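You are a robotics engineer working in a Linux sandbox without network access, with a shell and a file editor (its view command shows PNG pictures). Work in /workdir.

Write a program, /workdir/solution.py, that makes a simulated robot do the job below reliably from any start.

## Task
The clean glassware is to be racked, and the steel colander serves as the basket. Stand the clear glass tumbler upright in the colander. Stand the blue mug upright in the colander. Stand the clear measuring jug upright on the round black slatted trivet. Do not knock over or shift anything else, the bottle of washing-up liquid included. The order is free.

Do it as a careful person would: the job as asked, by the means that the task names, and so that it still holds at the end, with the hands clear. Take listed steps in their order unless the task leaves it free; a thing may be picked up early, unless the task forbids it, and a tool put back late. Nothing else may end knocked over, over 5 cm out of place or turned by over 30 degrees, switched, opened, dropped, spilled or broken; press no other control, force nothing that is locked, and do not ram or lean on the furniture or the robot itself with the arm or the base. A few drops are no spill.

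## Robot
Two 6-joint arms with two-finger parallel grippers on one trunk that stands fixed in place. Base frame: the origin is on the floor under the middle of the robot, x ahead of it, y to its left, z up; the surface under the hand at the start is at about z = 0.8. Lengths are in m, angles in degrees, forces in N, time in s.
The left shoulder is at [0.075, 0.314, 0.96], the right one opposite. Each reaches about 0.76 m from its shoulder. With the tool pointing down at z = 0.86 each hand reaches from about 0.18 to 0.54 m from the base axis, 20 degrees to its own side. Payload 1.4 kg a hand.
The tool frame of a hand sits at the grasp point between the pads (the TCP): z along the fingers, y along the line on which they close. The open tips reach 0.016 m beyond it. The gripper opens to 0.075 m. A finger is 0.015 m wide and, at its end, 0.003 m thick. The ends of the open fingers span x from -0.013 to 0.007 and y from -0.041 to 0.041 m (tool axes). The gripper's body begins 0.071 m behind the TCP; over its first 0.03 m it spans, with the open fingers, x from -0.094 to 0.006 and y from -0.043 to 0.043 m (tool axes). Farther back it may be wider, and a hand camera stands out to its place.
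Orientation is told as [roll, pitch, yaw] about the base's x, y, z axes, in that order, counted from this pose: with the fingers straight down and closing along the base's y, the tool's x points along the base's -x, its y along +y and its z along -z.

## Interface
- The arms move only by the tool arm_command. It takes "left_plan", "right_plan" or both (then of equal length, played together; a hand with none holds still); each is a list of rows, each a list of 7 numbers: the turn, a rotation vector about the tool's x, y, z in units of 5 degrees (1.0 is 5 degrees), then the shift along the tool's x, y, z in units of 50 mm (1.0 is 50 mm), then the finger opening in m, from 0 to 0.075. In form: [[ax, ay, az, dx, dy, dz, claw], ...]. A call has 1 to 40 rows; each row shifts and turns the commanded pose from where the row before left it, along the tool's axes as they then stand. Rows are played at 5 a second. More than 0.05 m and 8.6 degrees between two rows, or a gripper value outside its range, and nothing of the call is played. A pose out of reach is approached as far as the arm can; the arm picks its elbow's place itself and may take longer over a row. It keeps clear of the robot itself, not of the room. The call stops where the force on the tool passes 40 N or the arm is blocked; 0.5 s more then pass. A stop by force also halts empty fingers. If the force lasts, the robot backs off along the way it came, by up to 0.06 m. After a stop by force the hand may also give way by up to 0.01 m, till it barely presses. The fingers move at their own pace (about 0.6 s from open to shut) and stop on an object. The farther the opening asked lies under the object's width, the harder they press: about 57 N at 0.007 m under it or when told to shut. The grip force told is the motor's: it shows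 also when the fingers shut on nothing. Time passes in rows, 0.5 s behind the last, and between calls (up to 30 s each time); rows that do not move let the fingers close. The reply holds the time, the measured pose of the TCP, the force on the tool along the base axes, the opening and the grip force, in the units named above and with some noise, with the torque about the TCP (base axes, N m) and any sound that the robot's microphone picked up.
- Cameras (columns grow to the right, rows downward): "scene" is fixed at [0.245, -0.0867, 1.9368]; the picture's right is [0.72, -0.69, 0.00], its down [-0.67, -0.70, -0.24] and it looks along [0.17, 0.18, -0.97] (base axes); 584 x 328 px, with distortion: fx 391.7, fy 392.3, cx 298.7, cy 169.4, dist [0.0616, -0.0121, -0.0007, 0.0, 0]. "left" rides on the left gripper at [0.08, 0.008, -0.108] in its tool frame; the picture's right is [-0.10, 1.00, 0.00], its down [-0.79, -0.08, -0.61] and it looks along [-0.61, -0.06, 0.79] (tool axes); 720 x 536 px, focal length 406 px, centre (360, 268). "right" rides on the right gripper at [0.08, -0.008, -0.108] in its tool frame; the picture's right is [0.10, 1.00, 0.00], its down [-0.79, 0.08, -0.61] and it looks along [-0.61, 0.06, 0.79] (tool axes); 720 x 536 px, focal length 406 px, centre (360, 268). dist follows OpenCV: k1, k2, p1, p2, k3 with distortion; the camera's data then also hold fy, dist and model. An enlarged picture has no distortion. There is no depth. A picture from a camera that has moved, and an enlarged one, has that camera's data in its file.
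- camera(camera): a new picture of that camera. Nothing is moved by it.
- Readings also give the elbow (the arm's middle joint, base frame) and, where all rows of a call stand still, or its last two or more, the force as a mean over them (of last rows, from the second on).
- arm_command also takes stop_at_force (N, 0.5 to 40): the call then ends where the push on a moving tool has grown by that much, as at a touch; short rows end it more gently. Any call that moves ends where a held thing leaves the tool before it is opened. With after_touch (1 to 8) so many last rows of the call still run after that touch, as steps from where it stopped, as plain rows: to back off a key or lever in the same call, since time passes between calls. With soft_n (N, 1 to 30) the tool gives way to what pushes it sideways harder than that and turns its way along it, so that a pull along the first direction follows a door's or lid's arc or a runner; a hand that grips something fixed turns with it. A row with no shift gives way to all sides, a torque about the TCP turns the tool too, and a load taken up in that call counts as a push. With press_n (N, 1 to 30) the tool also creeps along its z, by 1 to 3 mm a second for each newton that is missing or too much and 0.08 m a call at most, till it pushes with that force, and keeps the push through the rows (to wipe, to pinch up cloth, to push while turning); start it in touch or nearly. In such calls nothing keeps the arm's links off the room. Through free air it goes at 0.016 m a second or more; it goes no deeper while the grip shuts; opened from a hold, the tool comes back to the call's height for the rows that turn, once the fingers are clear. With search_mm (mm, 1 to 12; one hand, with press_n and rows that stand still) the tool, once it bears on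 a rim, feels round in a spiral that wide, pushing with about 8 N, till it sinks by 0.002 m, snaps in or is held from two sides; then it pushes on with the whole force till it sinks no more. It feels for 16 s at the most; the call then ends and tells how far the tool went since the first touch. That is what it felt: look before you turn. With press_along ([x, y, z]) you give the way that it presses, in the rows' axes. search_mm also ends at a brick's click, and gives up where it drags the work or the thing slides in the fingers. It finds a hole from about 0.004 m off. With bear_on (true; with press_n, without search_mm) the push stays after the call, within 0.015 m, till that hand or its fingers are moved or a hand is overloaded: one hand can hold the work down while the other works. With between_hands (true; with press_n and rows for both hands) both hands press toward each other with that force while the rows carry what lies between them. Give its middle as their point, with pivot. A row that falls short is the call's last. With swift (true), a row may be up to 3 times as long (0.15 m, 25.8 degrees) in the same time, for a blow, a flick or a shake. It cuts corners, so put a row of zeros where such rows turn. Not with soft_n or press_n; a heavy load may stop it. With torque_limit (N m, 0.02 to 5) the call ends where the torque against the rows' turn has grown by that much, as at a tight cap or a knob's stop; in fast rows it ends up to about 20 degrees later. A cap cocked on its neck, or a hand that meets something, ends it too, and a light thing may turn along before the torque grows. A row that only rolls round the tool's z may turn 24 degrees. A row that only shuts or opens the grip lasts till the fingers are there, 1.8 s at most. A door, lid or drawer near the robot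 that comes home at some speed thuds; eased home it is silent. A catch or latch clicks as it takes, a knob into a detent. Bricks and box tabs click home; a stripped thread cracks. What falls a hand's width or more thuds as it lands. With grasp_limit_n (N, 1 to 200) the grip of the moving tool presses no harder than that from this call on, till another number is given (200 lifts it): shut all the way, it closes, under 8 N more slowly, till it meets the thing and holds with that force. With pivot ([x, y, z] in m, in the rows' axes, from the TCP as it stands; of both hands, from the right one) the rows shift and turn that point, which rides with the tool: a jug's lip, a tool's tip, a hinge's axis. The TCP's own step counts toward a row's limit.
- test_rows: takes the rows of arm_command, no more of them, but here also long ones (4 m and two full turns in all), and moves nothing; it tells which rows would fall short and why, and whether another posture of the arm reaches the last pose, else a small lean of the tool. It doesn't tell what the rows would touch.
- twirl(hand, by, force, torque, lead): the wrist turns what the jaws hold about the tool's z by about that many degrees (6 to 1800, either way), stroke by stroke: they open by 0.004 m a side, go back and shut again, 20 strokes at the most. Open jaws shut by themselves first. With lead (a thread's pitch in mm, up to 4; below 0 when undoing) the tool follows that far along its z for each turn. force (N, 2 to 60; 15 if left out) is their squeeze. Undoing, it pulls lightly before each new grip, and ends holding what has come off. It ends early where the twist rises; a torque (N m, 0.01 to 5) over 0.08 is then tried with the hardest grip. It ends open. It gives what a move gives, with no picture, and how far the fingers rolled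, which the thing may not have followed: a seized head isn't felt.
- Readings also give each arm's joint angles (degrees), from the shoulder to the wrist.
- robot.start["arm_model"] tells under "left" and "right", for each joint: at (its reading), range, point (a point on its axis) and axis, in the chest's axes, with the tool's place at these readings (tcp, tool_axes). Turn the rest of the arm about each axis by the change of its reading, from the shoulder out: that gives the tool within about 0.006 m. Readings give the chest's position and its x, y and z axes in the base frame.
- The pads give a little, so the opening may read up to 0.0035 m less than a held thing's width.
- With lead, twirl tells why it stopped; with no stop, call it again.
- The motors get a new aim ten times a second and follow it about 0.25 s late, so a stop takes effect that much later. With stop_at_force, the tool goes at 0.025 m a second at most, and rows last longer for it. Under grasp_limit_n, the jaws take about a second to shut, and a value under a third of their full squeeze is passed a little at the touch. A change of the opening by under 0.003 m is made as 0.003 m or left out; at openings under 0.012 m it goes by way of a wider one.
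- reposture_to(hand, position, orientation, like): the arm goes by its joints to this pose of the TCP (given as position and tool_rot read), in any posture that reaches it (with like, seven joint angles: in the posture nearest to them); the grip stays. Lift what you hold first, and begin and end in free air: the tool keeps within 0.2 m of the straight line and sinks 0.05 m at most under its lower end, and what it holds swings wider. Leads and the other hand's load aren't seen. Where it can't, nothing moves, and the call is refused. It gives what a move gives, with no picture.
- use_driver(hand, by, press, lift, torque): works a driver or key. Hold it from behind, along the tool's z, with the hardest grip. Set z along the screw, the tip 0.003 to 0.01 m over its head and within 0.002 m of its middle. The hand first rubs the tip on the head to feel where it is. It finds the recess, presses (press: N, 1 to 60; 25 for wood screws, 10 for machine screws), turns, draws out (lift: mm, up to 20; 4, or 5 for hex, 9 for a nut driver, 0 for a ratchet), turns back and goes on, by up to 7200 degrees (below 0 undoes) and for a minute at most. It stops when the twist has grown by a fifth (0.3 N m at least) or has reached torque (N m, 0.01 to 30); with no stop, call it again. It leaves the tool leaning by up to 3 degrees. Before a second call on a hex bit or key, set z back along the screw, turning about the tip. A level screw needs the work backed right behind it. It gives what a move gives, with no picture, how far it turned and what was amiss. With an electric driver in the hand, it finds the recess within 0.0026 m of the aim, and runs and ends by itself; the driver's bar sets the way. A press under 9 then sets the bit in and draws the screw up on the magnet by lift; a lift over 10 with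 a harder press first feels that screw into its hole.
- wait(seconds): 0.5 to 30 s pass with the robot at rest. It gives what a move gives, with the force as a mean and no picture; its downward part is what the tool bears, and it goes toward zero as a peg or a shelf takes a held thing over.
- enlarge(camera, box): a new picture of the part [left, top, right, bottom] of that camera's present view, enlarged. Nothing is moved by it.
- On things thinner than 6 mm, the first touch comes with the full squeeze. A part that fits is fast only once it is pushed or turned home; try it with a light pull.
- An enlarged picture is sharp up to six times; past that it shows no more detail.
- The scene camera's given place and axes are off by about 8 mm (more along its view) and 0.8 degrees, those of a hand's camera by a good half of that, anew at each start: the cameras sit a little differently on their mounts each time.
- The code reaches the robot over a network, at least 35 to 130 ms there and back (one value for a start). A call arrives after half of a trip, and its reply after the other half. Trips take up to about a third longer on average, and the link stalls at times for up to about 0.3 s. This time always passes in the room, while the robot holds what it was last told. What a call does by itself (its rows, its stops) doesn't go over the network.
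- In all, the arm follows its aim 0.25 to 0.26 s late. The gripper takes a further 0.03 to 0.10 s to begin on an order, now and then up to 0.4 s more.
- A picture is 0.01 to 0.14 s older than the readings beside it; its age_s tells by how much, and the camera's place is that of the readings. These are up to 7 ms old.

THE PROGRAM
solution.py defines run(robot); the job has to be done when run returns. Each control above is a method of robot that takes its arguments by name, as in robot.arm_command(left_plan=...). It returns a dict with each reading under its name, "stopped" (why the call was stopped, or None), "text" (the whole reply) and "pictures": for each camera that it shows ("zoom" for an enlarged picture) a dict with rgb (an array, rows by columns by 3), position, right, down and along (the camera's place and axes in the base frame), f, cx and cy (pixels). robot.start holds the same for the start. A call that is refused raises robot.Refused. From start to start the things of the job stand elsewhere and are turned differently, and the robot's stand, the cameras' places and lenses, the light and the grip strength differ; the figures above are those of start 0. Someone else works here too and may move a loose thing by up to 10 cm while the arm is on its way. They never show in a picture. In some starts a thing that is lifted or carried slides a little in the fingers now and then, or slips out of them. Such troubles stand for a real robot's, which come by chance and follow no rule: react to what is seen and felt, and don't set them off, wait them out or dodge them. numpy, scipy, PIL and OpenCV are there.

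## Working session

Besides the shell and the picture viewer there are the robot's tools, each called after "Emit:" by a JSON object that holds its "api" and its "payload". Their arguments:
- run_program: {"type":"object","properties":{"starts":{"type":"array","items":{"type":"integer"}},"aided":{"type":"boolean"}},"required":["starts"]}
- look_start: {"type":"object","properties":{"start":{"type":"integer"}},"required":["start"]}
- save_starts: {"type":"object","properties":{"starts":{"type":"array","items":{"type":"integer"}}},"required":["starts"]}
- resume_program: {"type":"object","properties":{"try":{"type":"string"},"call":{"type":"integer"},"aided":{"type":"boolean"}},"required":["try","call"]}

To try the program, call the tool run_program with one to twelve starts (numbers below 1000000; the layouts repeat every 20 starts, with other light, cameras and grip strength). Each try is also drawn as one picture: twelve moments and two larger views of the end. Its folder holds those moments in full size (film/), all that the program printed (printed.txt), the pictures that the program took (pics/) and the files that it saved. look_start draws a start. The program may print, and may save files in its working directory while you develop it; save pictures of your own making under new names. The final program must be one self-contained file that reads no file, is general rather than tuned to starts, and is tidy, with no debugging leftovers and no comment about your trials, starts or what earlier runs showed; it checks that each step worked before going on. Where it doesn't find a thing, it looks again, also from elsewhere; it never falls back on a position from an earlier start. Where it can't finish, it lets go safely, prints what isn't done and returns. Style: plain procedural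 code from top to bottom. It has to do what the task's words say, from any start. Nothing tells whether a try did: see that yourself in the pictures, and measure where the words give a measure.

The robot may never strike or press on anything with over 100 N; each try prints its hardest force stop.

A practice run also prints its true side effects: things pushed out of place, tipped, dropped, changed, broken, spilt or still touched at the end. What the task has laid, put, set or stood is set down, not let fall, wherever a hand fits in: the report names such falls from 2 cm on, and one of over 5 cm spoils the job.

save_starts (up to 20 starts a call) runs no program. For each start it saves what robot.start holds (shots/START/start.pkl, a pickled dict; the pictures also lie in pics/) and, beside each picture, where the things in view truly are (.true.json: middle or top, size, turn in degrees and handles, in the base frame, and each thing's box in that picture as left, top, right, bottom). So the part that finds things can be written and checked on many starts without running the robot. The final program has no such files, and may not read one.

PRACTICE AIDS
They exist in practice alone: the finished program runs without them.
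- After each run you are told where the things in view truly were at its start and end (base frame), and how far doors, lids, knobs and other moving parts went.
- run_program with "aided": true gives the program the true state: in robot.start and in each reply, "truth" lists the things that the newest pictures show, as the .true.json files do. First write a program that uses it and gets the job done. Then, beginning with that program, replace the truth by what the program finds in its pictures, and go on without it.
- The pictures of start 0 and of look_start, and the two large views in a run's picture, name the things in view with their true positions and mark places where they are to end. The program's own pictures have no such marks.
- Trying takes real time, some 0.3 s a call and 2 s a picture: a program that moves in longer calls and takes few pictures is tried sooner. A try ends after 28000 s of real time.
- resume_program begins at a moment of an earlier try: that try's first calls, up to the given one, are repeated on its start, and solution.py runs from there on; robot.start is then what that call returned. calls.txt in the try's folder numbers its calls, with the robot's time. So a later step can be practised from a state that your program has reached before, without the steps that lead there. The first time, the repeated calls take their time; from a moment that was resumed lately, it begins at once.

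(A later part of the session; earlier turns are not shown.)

View /tmp/f.png

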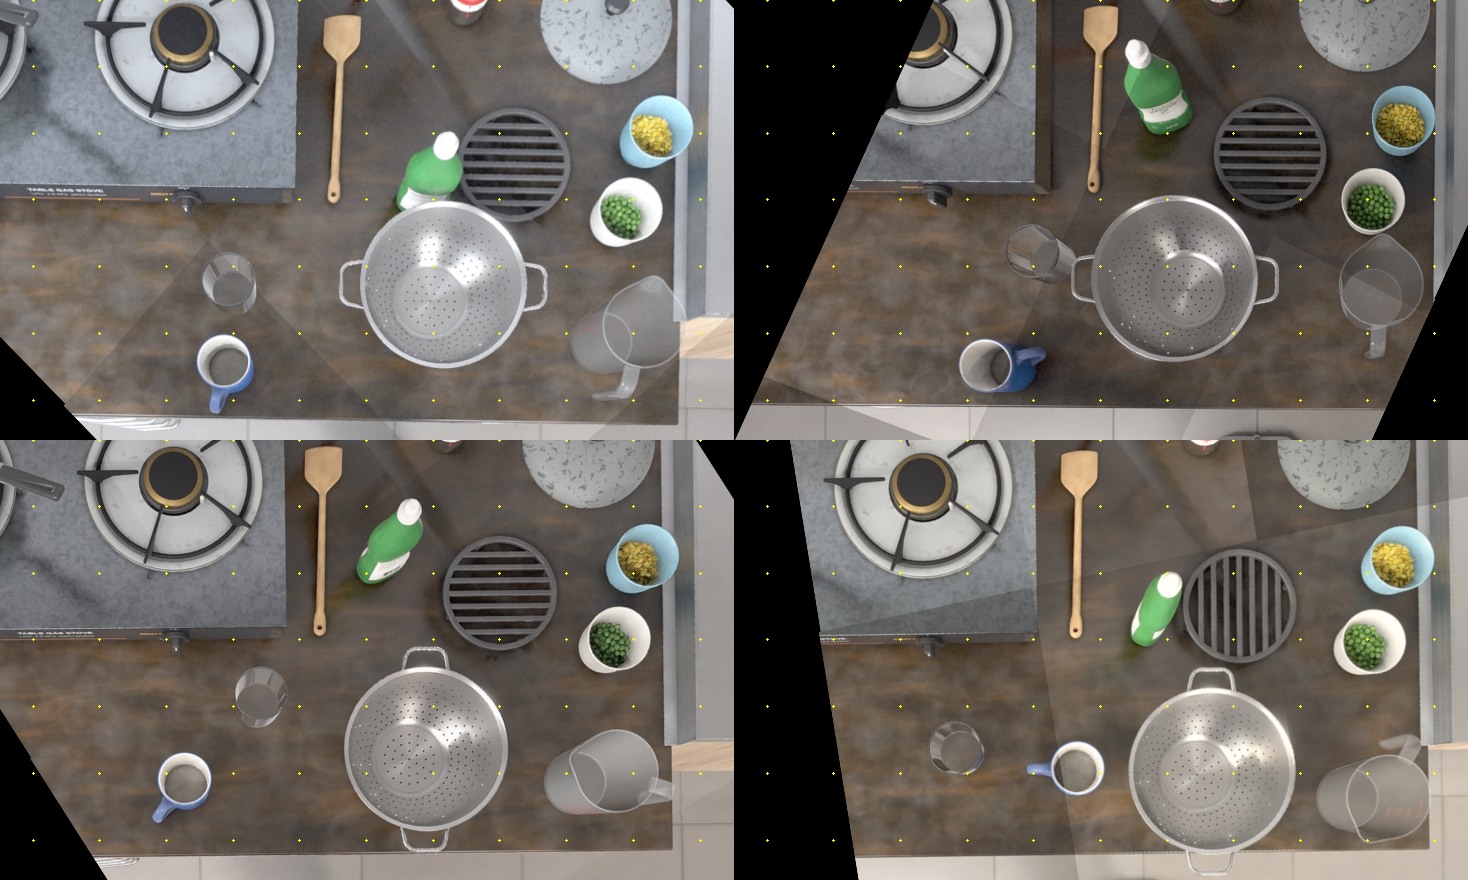

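```bash
cd /workdir && wc -l src/*.py && cat src/a_head.py src/b_see.py
```

```text
  147 src/a_head.py
  167 src/b_see.py
  148 src/c_arm.py
  238 src/d_find.py
  428 src/e_job.py
 1128 total
"""Stand the measuring jug on the trivet, and the mug and the tumbler in the colander.

Things are found by matching their known outlines to the edges in a picture: first in the
scene camera, then from close by in a hand camera. A thing's place is the middle of its rim.
Lengths are in metres and angles in degrees.
"""
from functools import partial
from itertools import product

import cv2
import numpy as np
from scipy.spatial.transform import Rotation

UP = np.array([0.0, 0.0, 1.0])
COUNTER = 0.8

# The things: radius of the rim, height, and radius with the handles.
RADIUS = {"colander": 0.117, "trivet": 0.09, "mug": 0.038, "jug": 0.059, "tumbler": 0.039}
HEIGHT = {"colander": 0.125, "trivet": 0.018, "mug": 0.095, "jug": 0.145, "tumbler": 0.092}
GIRTH = {"colander": 0.15, "trivet": 0.09, "mug": 0.077, "jug": 0.101, "tumbler": 0.04}
FOOT_RADIUS = {"mug": 0.0365, "jug": 0.05, "tumbler": 0.035}
# Points on the mug's handle, from the middle of its rim.
MUG_HANDLE = np.array([[0.05, 0, -0.012], [0.057, 0, -0.012], [0.066, 0, -0.025],
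                       [0.07, 0, -0.025], [0.072, 0, -0.045]])
# The colander's inside: its depth, and its radius at some heights from the rim.
COLANDER_DEPTH = 0.103
BOWL = (-COLANDER_DEPTH, -0.05, 0.0), (0.055, 0.095, 0.108)
# How well its outline must match for a thing to count as found, and as seen again from close by.
LEAST_SCORE = {"colander": 0.55, "trivet": 0.55, "mug": 0.7, "jug": 0.42, "tumbler": 0.48}
LEAST_CLOSE_SCORE = {"colander": 0.55, "mug": 0.7, "jug": 0.39, "tumbler": 0.4}
# The same for a thing that has fallen over, and for one that only a hand's camera finds.
LEAST_FALLEN_SCORE, LEAST_SEARCH_SCORE = 0.42, 0.68
# Where each thing belongs, with which other one, and about how high over the counter its foot stands there.
HOME = {"jug": "trivet", "mug": "colander", "tumbler": "colander"}
PARTNER = {"mug": "tumbler", "tumbler": "mug"}
RAISED = {"jug": 0.018, "mug": 0.022, "tumbler": 0.052}

# The arms: foot of the first joint, link lengths, and the tool's axes with the fingers down.
MOUNT = {"left": np.array([0.06, 0.3, 0.96]), "right": np.array([0.06, -0.3, 0.96])}
TRUNK_FRONT, TRUNK_TOP = 0.195, 0.885
SHOULDER, UPPER_ARM, FOREARM, WRIST = 0.02, 0.264, 0.2522, 0.074
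FOREARM_BEND, WRIST_TO_TCP = 13.75, np.array([0.044, 0.0, 0.1663])
LEANS = np.array(sorted(np.arange(-50, 90, 0.5), key=abs))
FINGERS_DOWN = np.diag([-1.0, 1.0, -1.0])
# A finger is a flat wedge with one edge along the tool's z: its angle, and its point if it were sharp.
WEDGE, WEDGE_POINT = 45, np.array([0.007, 0.0, 0.028])
# A finger's edges as the hand's camera sees them: two ends each, in tool axes, y counted from its pad.
FINGER_EDGES = np.array([[[7.3, 24.8, -54.7], [7.3, 6.8, -11.3]], [[7.3, 6.8, -11.3], [7.3, 2.9, 13.3]],
                         [[-12.5, 0, 6.3], [-47.5, 1.9, -35.7]]]) / 1000
# The ways in which that camera may sit off its given place.
MISMOUNTS = np.array(list(product(np.linspace(-0.015, 0.015, 25), repeat=3)))
# Balls (tool x, y, z, radius) that stand for the fingers, the gripper's body, the wrist and the camera.
HAND_BALLS = np.array([[0, 0.022, 0.008, 0.008], [0, -0.022, 0.008, 0.008],
                       [-0.012, 0.03, -0.025, 0.016], [-0.012, -0.03, -0.025, 0.016],
                       [-0.012, 0.03, -0.06, 0.021], [-0.012, -0.03, -0.06, 0.021],
                       [-0.075, 0.03, -0.065, 0.021], [-0.075, -0.03, -0.065, 0.021],
                       [-0.044, 0, -0.115, 0.032], [-0.044, 0, -0.17, 0.045],
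                       [0.04, 0, -0.117, 0.012], [0.085, 0, -0.116, 0.02]])

TRAVEL_HEIGHT = 1.07
# The fingers go into a vessel till they are this wide at its rim.
PINCH_SPAN = {"jug": 0.055, "mug": 0.046, "tumbler": 0.048}
# Squeeze in N: gentle on a wall, and all there is on the jug's handle, where the weight has leverage.
WALL_SQUEEZE = {"jug": 22, "mug": 14, "tumbler": 14}
HANDLE_SQUEEZE = 200
# The openings that go with a hold on each part; the bar is the handle's, taken across its thin side.
WIDTHS = {"wall": (0.002, 0.017), "handle": (0.014, 0.03), "bar": (0.004, 0.024)}
UPRIGHT = 12
TRIES = 7


class Setback(Exception):
    """A step did not work as planned."""


# ---------------------------------------------------------------- geometry

def unit(angle):
    return np.array([np.cos(np.radians(angle)), np.sin(np.radians(angle)), 0.0])


def bearing(vector):
    return np.degrees(np.arctan2(vector[1], vector[0]))


def wrap(angle):
    return (angle + 180) % 360 - 180


def at_height(point, z):
    return np.array([point[0], point[1], z])


def apart(a, b):
    """Level distance between points."""
    return np.linalg.norm((a - b)[..., :2], axis=-1)


def turn(vector):
    return Rotation.from_rotvec(vector, degrees=True).as_matrix()


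def slant(axis):
    return np.degrees(np.arccos(np.clip(axis[2], -1, 1)))


def tipped_to(axis):
    """The shortest turn from straight up to the axis."""
    return turn(slant(axis) * unit(bearing(axis) + 90))


def frame_of(thing):
    """A thing's own axes: z out of its mouth, x toward its handle."""
    return tipped_to(thing["axis"]) @ turn(thing["yaw"] * UP)


def thing_at(place, frame):
    return {"place": place, "axis": frame[:, 2], "yaw": bearing(tipped_to(frame[:, 2]).T @ frame[:, 0])}


def middle(name, thing):
    return thing["place"] - HEIGHT[name] / 2 * thing["axis"]


def top(name, thing):
    return thing["place"][2] + RADIUS[name] * np.hypot(*thing["axis"][:2])


def swung(thing, rotation, pivot):
    """A thing turned about a point."""
    return {**thing, **thing_at(pivot + rotation @ (thing["place"] - pivot), rotation @ frame_of(thing))}


def upended(name, thing):
    """A vessel with its mouth where its foot was."""
    return swung(thing, turn(180 * frame_of(thing)[:, 0]), middle(name, thing))


def tool_axes(angles):
    return Rotation.from_euler("xyz", angles, degrees=True).as_matrix() @ FINGERS_DOWN


def facing(heading, tilt):
    """Tool axes with the fingers swung out from straight down toward the heading."""
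    return tool_axes([0, -tilt, heading])


# ---------------------------------------------------------------- pictures

def project(view, points):
    """Pixel places of points in a picture without distortion."""
    ray = (points - view["position"]) @ np.array([view["right"], view["down"], view["along"]]).T
    return view["f"] * ray[..., :2] / np.maximum(ray[..., 2:], 0.01) + [view["cx"], view["cy"]]


def with_edges(picture):
    """Add each pixel's edge direction (angle doubled), scaled so that faint edges count too."""
    image = cv2.GaussianBlur(np.sqrt(picture["rgb"].astype(np.float32) + 4), (0, 0), 0.8)
    gx, gy = cv2.Sobel(image, -1, 1, 0), cv2.Sobel(image, -1, 0, 1)
    strength = np.sqrt((gx * gx + gy * gy).sum(2) + 1e-6)
    level = cv2.GaussianBlur(strength, (0, 0), 3) + 1.5 * np.median(strength)
    edges = np.dstack([(gy * gy - gx * gx).sum(2), -2 * (gx * gy).sum(2)])
    return dict(picture, edges=edges / (strength * level)[..., None])


def changes(view, earlier):
    """A picture with only those edges that aren't among its camera's earlier ones, all about as strong."""
    now, before = view["edges"], cv2.GaussianBlur(earlier, (0, 0), 0.7)
    strength = np.linalg.norm(now, axis=2, keepdims=True) + 1e-6
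    old = (now * before).sum(2, keepdims=True) / strength ** 2
    return dict(view, edges=1.15 * now / np.maximum(strength, 0.75) * np.clip(1.25 - 1.5 * old, 0, 1), blurred={})


def stitch(tiles, size):
    """Join enlarged parts of one camera's view; the first tile is the top left one."""
    whole = dict(tiles[0], rgb=np.zeros((size[1], size[0], 3), np.uint8),
                 edges=np.zeros((size[1], size[0], 2), np.float32))
    for tile in tiles:
        scale = whole["f"] / tile["f"]
        shift = [whole[key] - 0.5 - scale * (tile[key] - 0.5) for key in ("cx", "cy")]
        for key in ("rgb", "edges"):
            cv2.warpAffine(tile[key], np.column_stack([scale * np.eye(2), shift]), size, whole[key],
                           borderMode=cv2.BORDER_TRANSPARENT)
    return whole


def ring(radius, z=0.0, count=48, span=180):
    return np.array([radius * unit(a) + z * UP for a in np.linspace(-span, span, count + 1)])


def strokes_of(lines):
    return np.concatenate([np.stack([line[:-1], line[1:]], 1) for line in lines])


def outline(name, eye=None):
    """A thing's edges as short strokes in its own axes: its rings, and more if the eye's place is given."""
    radius, foot = RADIUS[name], 0.004 - HEIGHT[name]
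    lines = [ring(radius)]
    if name == "colander":
        lines += [ring(0.1105, 0, 20)]
    elif name == "trivet":
        lines += [ring(0.081, 0, 30)]
    elif name != "mug":
        lines += [ring(FOOT_RADIUS[name], foot, 22)]
    if eye is not None and name in FOOT_RADIUS and np.hypot(*eye[:2]) > max(1.3 * radius, 0.5 * abs(eye[2])):
        half = np.degrees(np.arccos(radius / np.hypot(*eye[:2])))
        for flank in (unit(bearing(eye) - half), unit(bearing(eye) + half)):
            lines += [np.linspace(radius * flank, FOOT_RADIUS[name] * flank + foot * UP, 15) + 0.0004 * flank]
        if name == "mug":  # it hides the far half of an end that faces away
            to_eye = turn(bearing(eye) * UP).T
            lines += [ring(FOOT_RADIUS[name], foot, 14, half) @ to_eye]
            if eye[2] < 0:
                lines[0] = ring(radius, 0, 24, half) @ to_eye
            if eye[2] < -HEIGHT[name]:
                lines[-1] = ring(0.033, -HEIGHT[name], 38)
    if eye is not None and name == "tumbler":
        lines += [0.932 * line for line in lines]
    if eye is not None and name == "jug":
        lines[0] = ring(radius, 0, 40, 135)
        for side in (-1, 1):
            spout = np.linspace([-0.0417, side * 0.0417, 0], [-0.0695, side * 0.008, 0], 8)
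            strap = np.linspace([0.06, side * 0.0108, -0.012], [0.088, side * 0.0108, -0.012], 9)
            bar = np.linspace([0.096, side * 0.0105, -0.025], [0.093, side * 0.0095, -0.1], 7)
            lines += [spout, strap, bar]
    return strokes_of(lines)


def finger_outline(width):
    """The edges of both fingers as short strokes in the tool's axes."""
    edges = np.concatenate([(FINGER_EDGES + [0, width / 2, 0]) * [1, side, 1] for side in (1, -1)])
    return strokes_of([np.linspace(a, b, int(np.linalg.norm(a - b) / 0.003)) for a, b in edges])


def outline_from(view, name, thing):
    return outline(name, frame_of(thing).T @ (view["position"] - thing["place"]))


def softened(view, place, length):
    """The picture's edges, blurred by the given length at that place."""
    pixels = max(round(4 * length * view["f"] / np.linalg.norm(place - view["position"])) / 4, 0.5)
    blurred = view.setdefault("blurred", {})
    if pixels not in blurred:
        blurred[pixels] = cv2.GaussianBlur(view["edges"], (0, 0), pixels)
    return blurred[pixels]


def support(view, edges, strokes, places, axes=np.eye(3)):
    """How well the edges run along an outline, for each of many poses of it."""
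    lens = np.array([view["right"], view["down"], view["along"]])
    offsets = ((places - view["position"]) @ lens.T).astype(np.float32)[..., None]
    ends = [(lens @ axes @ strokes[:, end].T).astype(np.float32) + offsets for end in (0, 1)]
    first, last = [view["f"] * ray[:, :2] / np.maximum(ray[:, 2:], 0.01) for ray in ends]
    centre, (dx, dy) = (first + last - 1) / 2, (last - first).swapaxes(0, 1)
    seen = cv2.remap(edges, centre[:, 0] + view["cx"], centre[:, 1] + view["cy"], cv2.INTER_LINEAR)
    along = seen[..., 0] * (dx * dx - dy * dy) + seen[..., 1] * 2 * dx * dy
    return (along / (dx * dx + dy * dy + 1e-9)).mean(1)


def likely_poses(view, strokes, guess, spread, count, step=0.004):
    """The best separate matches of an outline on a grid that spreads out from a guess."""
    axes = [m + step * np.arange(-int(s / step), int(s / step) + 1) for m, s in zip(guess["place"], spread)]
    places = np.stack(np.meshgrid(*axes), -1).reshape(-1, 3)
    edges, frame = softened(view, guess["place"], step / 2), frame_of(guess)
    scores = np.concatenate([support(view, edges, strokes, places[i:i + 500], frame)
                             for i in range(0, len(places), 500)])
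    best = []
    for _ in range(count):
        best.append(dict(guess, place=places[scores.argmax()], score=scores.max()))
        scores[apart(places, best[-1]["place"]) < 0.015] = -np.inf
    return best


def refine(view, strokes, thing, rise, lean):
    """Fit an outline closely; rise and lean say how free its height and its tilt are."""
    chance, frame = np.random.default_rng(0), frame_of(thing)
    mean = np.array([*thing["place"], 0, 0, 0])
    variance = np.diag(np.square([0.003, 0.003, rise, lean, lean, 3]))
    for blur in (0.002, 0.0012, 0.0008, 0.0005):
        edges = softened(view, thing["place"], blur)
        for _ in range(4):
            poses = chance.multivariate_normal(mean, variance, 300, check_valid="ignore")
            scores = support(view, edges, strokes, poses[:, :3], frame @ turn(poses[:, 3:]))
            best = poses[np.argsort(-scores)[:40]]
            variance = (best - mean).T @ (best - mean) / len(best)
            mean = best.mean(0)
    return dict(thing_at(mean[:3], frame @ turn(mean[3:])), score=scores.max())


def best_of(fits, count):
    return sorted(fits, key=lambda fit: -fit["score"])[:count]


def match(view, name, guesses, spread, lean):
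    """The best fit of a thing within the spread about any of the guesses."""
    rough, rise = [], min(spread[2], 0.003)
    for guess in guesses:
        rough += likely_poses(view, outline_from(view, name, guess), guess, spread, 3)
    fits = [refine(view, outline_from(view, name, pose), pose, rise, lean) for pose in best_of(rough, 3)]
    return best_of(fits, 1)[0]


def colours(view, points):
    """The colours at rows of points, with the picture's colour cast taken out."""
    sample = view["rgb"][::8, ::8].reshape(-1, 3) + 6.0
    cast = np.median(sample / sample.mean(1, keepdims=True), 0)
    pixels = (project(view, points) - 0.5).astype(np.float32)
    return np.moveaxis((cv2.remap(view["rgb"], pixels, None, cv2.INTER_LINEAR) + 6.0) / cast, -1, 0)


def is_blue(view, points):
    red, green, blue = colours(view, points)
    return (blue > 1.2 * red) & (blue > 1.22 * green)
```

```bash
cd /workdir && cat src/c_arm.py src/d_find.py
```

```text
# ---------------------------------------------------------------- moving an arm

def outward(arm, place):
    return bearing(place - MOUNT[arm["hand"]])


def wrist_angles(arm, place, axes):
    """How far the fingers are swung inward, swung aside and rolled at a pose."""
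    base = outward(arm, place - axes @ WRIST_TO_TCP)
    return Rotation.from_matrix(turn(-base * UP) @ axes @ FINGERS_DOWN).as_euler("YXZ", degrees=True)


def joints(arm, place, axes):
    """The elbow's bend and the wrist's nod, for one orientation or several at one place."""
    wrist, along = place - axes @ WRIST_TO_TCP - MOUNT[arm["hand"]], axes[..., 2]
    radius = np.hypot(wrist[..., 0], wrist[..., 1])
    pitch = np.arctan2((along * wrist)[..., :2].sum(-1) / radius, along[..., 2]) % (2 * np.pi)
    ahead, high = radius - SHOULDER - WRIST * np.sin(pitch), wrist[..., 2] - WRIST * np.cos(pitch)
    stretch = (ahead ** 2 + high ** 2 - UPPER_ARM ** 2 - FOREARM ** 2) / (2 * UPPER_ARM * FOREARM)
    elbow = np.arccos(np.clip(stretch, -1, 1))
    shoulder = np.arctan2(ahead, high) - np.arctan2(FOREARM * np.sin(elbow), UPPER_ARM + FOREARM * np.cos(elbow))
    return np.degrees([elbow, pitch - shoulder - elbow])


def lean_into_reach(arm, place, angles):
    """The least swing of the fingers, outward or inward, that brings a place into reach, and the tool's axes then."""
    axes = Rotation.from_euler("YXZ", angles - LEANS[:, None] * [1, 0, 0], degrees=True).as_matrix() @ FINGERS_DOWN
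    aside = np.degrees(np.arcsin(np.clip(axes[0, 1] @ WRIST_TO_TCP / apart(place, MOUNT[arm["hand"]]), -1, 1)))
    axes = turn((outward(arm, place) - aside) * UP) @ axes
    elbow, nod = joints(arm, place, axes)
    camera_room = np.linalg.norm(place + axes @ HAND_BALLS[-1, :3] - MOUNT[arm["hand"]], axis=1)
    good = np.flatnonzero((elbow > 18) & (elbow < 159) & (abs(nod - FOREARM_BEND) < 85) & (camera_room > 0.1))
    if not len(good) or abs(angles[1]) > 84 or abs(angles[2]) > 116:
        return np.inf, None
    return abs(LEANS[good[0]]), axes[good[0]]


def clearance(pose, obstacles):
    """How near the hand comes to the counter, to the robot's trunk or to any of the things."""
    balls = pose[0] + HAND_BALLS[:, :3] @ pose[1].T
    gaps = np.minimum(balls[:, 2] - COUNTER, np.maximum(balls[:, 0] - TRUNK_FRONT, balls[:, 2] - TRUNK_TOP))
    for name, thing in obstacles.items():
        off, above = apart(balls, middle(name, thing)), balls[:, 2] - top(name, thing)
        beside = off - (GIRTH[name] if slant(thing["axis"]) < 45 else max(GIRTH[name], 0.65 * HEIGHT[name]))
        if name == "colander":
            beside = np.maximum(beside, np.interp(above, *BOWL) - off)
        gaps = np.minimum(gaps, np.maximum(beside, above))
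    return (gaps - HAND_BALLS[:, 3]).min()


def awkwardness(arm, pose, obstacles):
    """A cost for a hand pose that is twisted, hard to reach, close to other things, or has missed its grip before."""
    angles = wrist_angles(arm, *pose)
    twist = max(abs(angles[2]), 1.4 * abs(angles[1]))
    lean = lean_into_reach(arm, pose[0], angles)[0]
    misses = sum(np.linalg.norm(pose[0] - miss) < 0.015 for miss in arm["misses"])
    crowding = max(0, 0.025 - clearance(pose, obstacles))
    return twist + 10 * max(0, twist - 100) + 8 * lean + 4000 * crowding + 50 * misses


def take_readings(arm, reply):
    hand = arm["hand"]
    arm["place"] = np.array(reply[hand + "_position"])
    arm["axes"] = tool_axes(reply[hand + "_tool_rot"])
    arm["width"] = reply[hand + "_width"]


def new_arm(robot, hand):
    """An arm's state. The skew turns true directions into those that its motors tell."""
    arm = {"hand": hand, "opening": 0.075, "skew": np.eye(3), "held": None, "misses": []}
    arm["mount_scores"] = -400 * np.square(MISMOUNTS).sum(1)
    take_readings(arm, robot.start)
    arm["aim"] = arm["place"], arm["axes"]
    return arm


def true_axes(arm):
    return arm["skew"].T @ arm["axes"]


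def polar(arm, place):
    """A place as bearing, distance and height from the arm's foot."""
    return np.array([outward(arm, place), apart(place, MOUNT[arm["hand"]]), place[2]])


def rows_to(arm, place, axes, step):
    """Rows that take the arm's aim straight to a near pose; more of them where the elbow would whip."""
    start, frame = arm["aim"]
    spin = Rotation.from_matrix(frame.T @ axes).as_rotvec(degrees=True)
    bend = abs(joints(arm, place, axes) - joints(arm, start, frame))[0]
    count = int(max(np.linalg.norm(place - start) / 0.049, np.linalg.norm(spin) / 8.5, bend / (250 * step))) + 1
    shifts = [(frame @ turn(spin * i / count)).T @ (place - start) / count for i in range(count)]
    arm["aim"] = place, axes
    return [(spin / count / 5).tolist() + (shift / 0.05).tolist() + [arm["opening"]] for shift in shifts]


def go(robot, arm, way, step=0.04, opening=None, **options):
    """Move through the poses of the way, at most one step a row, leaning where the reach asks for it."""
    if opening is not None:
        arm["opening"] = opening
    hand, planned, rows = arm["hand"], dict(arm), []
    for goal, frame in way:
        start, angles = planned["aim"][0], wrist_angles(arm, *planned["aim"])
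        spin = wrist_angles(arm, goal, arm["skew"] @ frame) - angles
        length = max(np.linalg.norm(goal - start), 0.005 * np.linalg.norm(spin))
        for part in np.linspace(0, 1, int(length / step) + 2)[1:]:
            out, distance, height = (1 - part) * polar(arm, start) + part * polar(arm, goal)
            place = at_height(MOUNT[arm["hand"]] + distance * unit(out), height)
            axes = lean_into_reach(arm, place, angles + part * spin)[1]
            if axes is None:
                raise Setback("the way is out of reach")
            rows += rows_to(planned, place, axes, step)
    rows.append([0, 0, 0, 0, 0, 0, arm["opening"]])
    for i in range(0, len(rows), 40):
        reply = robot.arm_command(**{hand + "_plan": rows[i:i + 40]}, **options)
        take_readings(arm, reply)
        if reply["stopped"] or "out of reach" in reply["text"]:
            arm["aim"] = arm["place"], arm["axes"]
            if not reply["stopped"]:  # as after a stop, the next rows are to count from where the hand is
                robot.reposture_to(hand=hand, position=reply[hand + "_position"],
                                   orientation=reply[hand + "_tool_rot"], like=reply[hand + "_joint angles"])
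            raise Setback(reply["stopped"] or "the arm fell short")
    arm["aim"] = planned["aim"]


def made_up(arm, pose, most):
    """A pose that was just aimed at, overshot by as much as the soft arm lags behind it."""
    place, axes = pose
    lag = arm["skew"].T @ arm["aim"][1] @ true_axes(arm).T
    return place + np.clip(place - arm["place"], -most, most), lag @ axes


def travel(robot, arm, pose, step=0.04, opening=None):
    """Go up, across above everything on the counter, and down to a pose."""
    way = [(at_height(pose[0], TRAVEL_HEIGHT), pose[1]), pose]
    if arm["place"][2] < TRAVEL_HEIGHT - 0.03:
        way.insert(0, (at_height(arm["place"], TRAVEL_HEIGHT - 0.02), true_axes(arm)))
    go(robot, arm, way, step, opening)


def park(robot, arm):
    """Take the hand to its own side, clear of the counter and of the scene camera's view."""
    heading = 70 if arm["hand"] == "left" else -70
    place = at_height(MOUNT[arm["hand"]] + 0.27 * unit(heading), TRAVEL_HEIGHT)
    if np.linalg.norm(arm["place"] - place) > 0.03:
        travel(robot, arm, (place, facing(heading, 15)))


# ---------------------------------------------------------------- finding the things

def enlarged(robot, box):
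    return with_edges(robot.enlarge(camera="scene", box=[int(edge) for edge in box])["pictures"]["zoom"])


def calibrated(arm, picture):
    """A hand camera's picture, with the camera put where the fingers in this and earlier ones show it to sit."""
    view, axes = with_edges(picture), arm["axes"]
    if not arm["held"]:
        edges, strokes = softened(view, arm["place"], 0.0005), finger_outline(arm["width"])
        arm["mount_scores"] += support(view, edges, strokes, arm["place"] - MISMOUNTS @ axes.T, axes)
    return dict(view, position=view["position"] + axes @ MISMOUNTS[arm["mount_scores"].argmax()])


def hand_view(robot, arm):
    return calibrated(arm, robot.camera(camera=arm["hand"])["pictures"][arm["hand"]])


def view_from_above(robot, arm, place):
    out = outward(arm, place)
    travel(robot, arm, (at_height(place - 0.1 * unit(out), 1.025), facing(out, 20)), opening=0.075)
    return hand_view(robot, arm)


def is_home(name, things):
    """Whether a vessel is at its trivet or colander, upright or not."""
    if name not in things or HOME[name] not in things:
        return False
    return apart(middle(name, things[name]), things[HOME[name]]["place"]) < (0.04 if name == "jug" else 0.09)


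def has_room(name, thing, things):
    """Whether a thing is in reach and clear of the others, but for those that belong with it."""
    place = middle(name, thing)
    if min(apart(place, mount) for mount in MOUNT.values()) > (0.88 if name in ("jug", "trivet") else 0.7):
        return False
    return all(apart(place, middle(other, things[other])) > RADIUS[other] + 0.02
               for other in things if name not in (other, HOME.get(other)) and other != HOME.get(name))


def could_be(view, name, thing, things):
    """Tell a thing from other round ones by where it is and by its colours: none is green or yellow."""
    if not has_room(name, thing, things):
        return False
    centre = thing["place"] if slant(thing["axis"]) < 45 else middle(name, thing)
    red, green, blue = colours(view, centre + [ring(RADIUS[name] * part) for part in np.linspace(0.15, 0.85, 6)])
    if np.mean((green > 0.75 * red) & (green > 1.6 * blue)) > 0.2:
        return False
    around = centre + [ring(radius) for radius in np.arange(0.036, 0.073, 0.003)]
    return name != "mug" or is_blue(view, around).mean() > 0.035


def is_lookalike(first, name, thing):
    """Whether a match rests on something else, which the first survey showed at that place already."""
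    if not first or name in first["things"] and apart(thing["place"], first["things"][name]["place"]) < 0.02:
        return False
    edges = softened(first, thing["place"], 0.0005)
    return support(first, edges, outline(name), thing["place"][None])[0] > 0.65 * thing["score"]


def with_handle(view, name, thing, rise, lean):
    """Add the way that the handle points."""
    yaws = np.arange(-180.0, 180, 3)
    frames = tipped_to(thing["axis"]) @ turn(yaws[:, None] * UP)
    if name == "mug":
        blue = is_blue(view, thing["place"] + MUG_HANDLE @ frames.swapaxes(1, 2)).sum(1)
        eye = (view["position"] - thing["place"]) / np.linalg.norm(view["position"] - thing["place"])
        blue = blue * (0.5 + abs(frames[:, :, 1] @ eye))  # blue counts more where the body isn't behind it
        return dict(thing, yaw=yaws[sum(np.roll(blue, k) for k in range(-2, 3)).argmax()])
    if name == "jug":
        scores = support(view, softened(view, thing["place"], 0.001), outline(name, UP), thing["place"][None], frames)
        thing = dict(thing, yaw=yaws[scores.argmax()])
        return dict(refine(view, outline_from(view, name, thing), thing, rise, lean), score=thing["score"])
    return thing


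def right_way_round(view, mug):
    """A lying mug, upended if need be: its mouth shows white, its underside dull."""
    frame, ray = frame_of(mug), view["position"] - middle("mug", mug)
    if abs(ray @ mug["axis"]) < HEIGHT["mug"] / 2 + 0.1 * np.linalg.norm(ray):
        return mug
    mouth_in_view = ray @ mug["axis"] > 0
    end = mug["place"] if mouth_in_view else upended("mug", mug)["place"]
    red, _, blue = colours(view, [centre + ring(0.02) @ frame.T for centre in (end, middle("mug", mug))])
    return mug if mouth_in_view == (np.median(red[0]) > 0.72 * np.median(blue[1])) else upended("mug", mug)


def find_standing(view, name, things, centre, spread, lean):
    """Search a picture for an upright thing, on the counter or where it belongs. Returns the matches, best first."""
    strokes, fits, rise = outline(name), [], min(spread[2], 0.003)
    guess = {"place": at_height(centre, COUNTER + HEIGHT[name]), "axis": UP, "yaw": 0.0}
    for thing in likely_poses(view, strokes, guess, spread, 8):
        home = things.get(HOME.get(name))
        if home and not rise and apart(thing["place"], home["place"]) < RADIUS[HOME[name]]:
            ray = view["position"] - thing["place"]
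            thing["place"] = thing["place"] + ray * RAISED[name] / ray[2]
        if could_be(view, name, thing, things):
            fits.append(refine(view, strokes, thing, rise, lean))
    return [with_handle(view, name, fit, rise, lean) for fit in best_of(fits, 8) if fit["score"] > LEAST_SCORE[name]]


def find_fallen(view, name, things, first):
    """Search what has changed in the scene for a vessel that lies on the counter, or leans or lies in the colander."""
    view = changes(view, first["edges"])
    for other in things.keys() & HOME.keys() - {name}:
        body = np.vstack([ring(RADIUS[other] + 0.004, z) for z in (0, -HEIGHT[other])]) @ frame_of(things[other]).T
        hull = cv2.convexHull(project(view, things[other]["place"] + body).astype(np.int32))
        cv2.fillConvexPoly(view["edges"], hull, 0)
    began = first["things"].get(name, {"place": np.zeros(3)})["place"]
    # On the counter it lies on its side, or is propped on its handle: tilt, and the handle's side.
    rests = {"tumbler": [(87, 0)], "mug": [(89, -27), (48, -90)], "jug": [(86, -27), (86, -153), (45, -90)]}[name]
    areas = []
    for tip, side in rests:
        height = COUNTER + unit(tip) @ [HEIGHT[name] / 2, FOOT_RADIUS[name], 0]
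        areas.append(([0.47, began[1], height], [0.29, 0.4, 0], tip, side))
    if "colander" in things and name != "jug":
        areas += [(things["colander"]["place"] - 0.05 * UP, [0.06, 0.06, 0], tip, 0) for tip in range(10, 111, 10)]
    rough = []
    for (centre, spread, tip, side), way in product(areas, range(0, 360, 10)):
        upright = {"place": centre + HEIGHT[name] / 2 * UP, "axis": UP, "yaw": way + side}
        guess = swung(upright, turn(tip * unit(way)), centre)
        rough += likely_poses(view, outline_from(view, name, guess)[::2], guess, spread, 2, 0.005)
    rough = best_of([thing for thing in best_of(rough, 300) if could_be(view, name, thing, things)], 20)
    rough += [things[name]] if name in things else []
    fits = [refine(view, outline_from(view, name, thing), thing, 0.0, 4.0) for thing in rough]
    fits = [fit for fit in best_of(fits, 1) if fit["score"] > LEAST_FALLEN_SCORE and slant(fit["axis"]) > UPRIGHT]
    if fits and name == "mug":
        return with_handle(view, name, right_way_round(view, fits[0]), 0.0, 2.0)
    return fits[0] if fits else None


def survey(robot, first):
    """All things that the scene camera shows; the first survey is kept, to tell later what has changed."""
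    tiles = [enlarged(robot, [x, y, x + 200, y + 112]) for x in (0, 192, 384) for y in (0, 108, 216)]
    view, things = stitch(tiles, (1752, 984)), {}
    for name in RADIUS:
        fits = find_standing(view, name, things, [0.55, 0.1], [0.36, 0.64, 0], 0.0)
        thing = next((fit for fit in fits if not is_lookalike(first, name, fit)), None)
        if thing:
            things[name] = dict(thing, surveyed=thing)
        usual = first.get("things", {}).get(name, {"score": 1.0})["score"]
        if first and name in HOME and (not thing or thing["score"] < 0.75 * usual):
            fallen = find_fallen(view, name, things, first)
            if fallen and (not thing or fallen["score"] > 0.55):
                things[name] = fallen
    if not first:
        first.update(view, things=dict(things))
    return things


def scene_around(robot, place, reach):
    """An enlarged part of the scene camera's view."""
    scene = robot.camera(camera="scene")["pictures"]["scene"]
    half = reach * scene["f"] / np.linalg.norm(place - scene["position"])
    centre = np.clip(project(scene, place), half, np.array(scene["rgb"].shape[1::-1]) - half)
    return enlarged(robot, [*(centre - half), *(centre + half)])


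def moved_by(robot, name, thing):
    """How far the scene camera now shows a thing from where it was surveyed, if that is clearly more than nothing."""
    if "surveyed" not in thing:
        return np.zeros(3)
    before = thing["surveyed"]
    now = match(scene_around(robot, before["place"], RADIUS[name] + 0.1), name, [before], [0.12, 0.12, 0], 0.0)
    moved = now["score"] > LEAST_SCORE[name] and apart(now["place"], before["place"]) > 0.008
    return now["place"] - before["place"] if moved else np.zeros(3)


def sight(view, arm, name, guesses, spread):
    """A thing as a hand camera shows it near one of the guesses, with the arm's skew taken out."""
    skew, hand = arm["skew"], arm["place"]
    seen = match(view, name, [swung(guess, skew, hand) for guess in guesses], spread, 2.0)
    if name == "mug" and slant(seen["axis"]) > 60 and not arm["held"]:
        seen = right_way_round(view, seen)
    return {**guesses[0], **swung(seen, skew.T, hand)}


def look_at(view, arm, name, thing, level=True, spread=(0.04, 0.04, 0.025)):
    """Sight a thing that must be there. If it stands level, learn from it how skew the hand is."""
    guesses = [thing]
    if not level:
        guesses += [swung(thing, turn(frame_of(thing) @ unit(way) * tip), middle(name, thing))
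                    for tip, step in ((9, 60), (19, 30)) for way in range(0, 360, step)]
    if name == "tumbler" and slant(thing["axis"]) > 60:
        guesses += [upended(name, guess) for guess in guesses]
    if name == "jug" and not level:
        guesses += [swung(thing, turn(roll * thing["axis"]), thing["place"]) for roll in (-20, -10, 10, 20)]
    seen = sight(view, arm, name, guesses, spread)
    astray = np.linalg.norm(middle(name, seen) - middle(name, thing)) > 0.11
    if seen["score"] < LEAST_CLOSE_SCORE[name] or astray or level and slant(arm["skew"] @ seen["axis"]) > 12:
        raise Setback(f"the {name} isn't where it was seen before")
    if level:
        arm["skew"] = tipped_to(arm["skew"] @ seen["axis"])
        seen = dict(swung(seen, tipped_to(seen["axis"]).T, arm["place"]), axis=UP)
    return seen


def find_by_hand(view, arm, name, things, centre):
    """Search a hand camera's picture for a thing that stands on the counter. None if it isn't there."""
    for fit in find_standing(view, name, things, centre, [0.18, 0.18, 0.02], 2.0):
        skew = tipped_to(fit["axis"])
        thing = sight(view, dict(arm, skew=skew), name, [swung(fit, skew.T, arm["place"])], (0.01, 0.01, 0.01))
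        level = slant(fit["axis"]) < 10 and slant(thing["axis"]) < 3
        on_counter = abs(thing["place"][2] - COUNTER - HEIGHT[name]) < 0.014
        if thing["score"] > LEAST_SEARCH_SCORE and level and on_counter and has_room(name, thing, things):
            return dict(thing, axis=UP)
    return None


def search_by_hand(robot, arms, name, things, first):
    """Add a thing that the scene camera doesn't show, looking over the counter with the hand cameras."""
    began = first["things"].get(name)
    for arm in arms:
        for distance, heading in ((0.4, 20), (0.4, -8), (0.4, -36), (0.6, -25), (0.55, 5)):
            centre = MOUNT[arm["hand"]] + distance * unit(heading if arm["hand"] == "left" else -heading)
            if began and apart(centre, began["place"]) > 0.28:
                continue
            thing = find_by_hand(view_from_above(robot, arm, centre), arm, name, things, centre)
            if thing:
                things[name] = thing
                break
        park(robot, arm)
        if name in things:
            return


def look_into_colander(robot, arm, things):
    """See the colander from close by, and how the vessels in it stand."""
    inside = [name for name in ("mug", "tumbler") if is_home(name, things)]
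    before = things["colander"]
    view = view_from_above(robot, arm, before["place"])
    things["colander"] = look_at(view, arm, "colander", before)
    for name in inside:
        expected = dict(things[name], place=things[name]["place"] + things["colander"]["place"] - before["place"])
        things[name] = look_at(view, arm, name, expected, False, (0.017, 0.017, 0.033))
```

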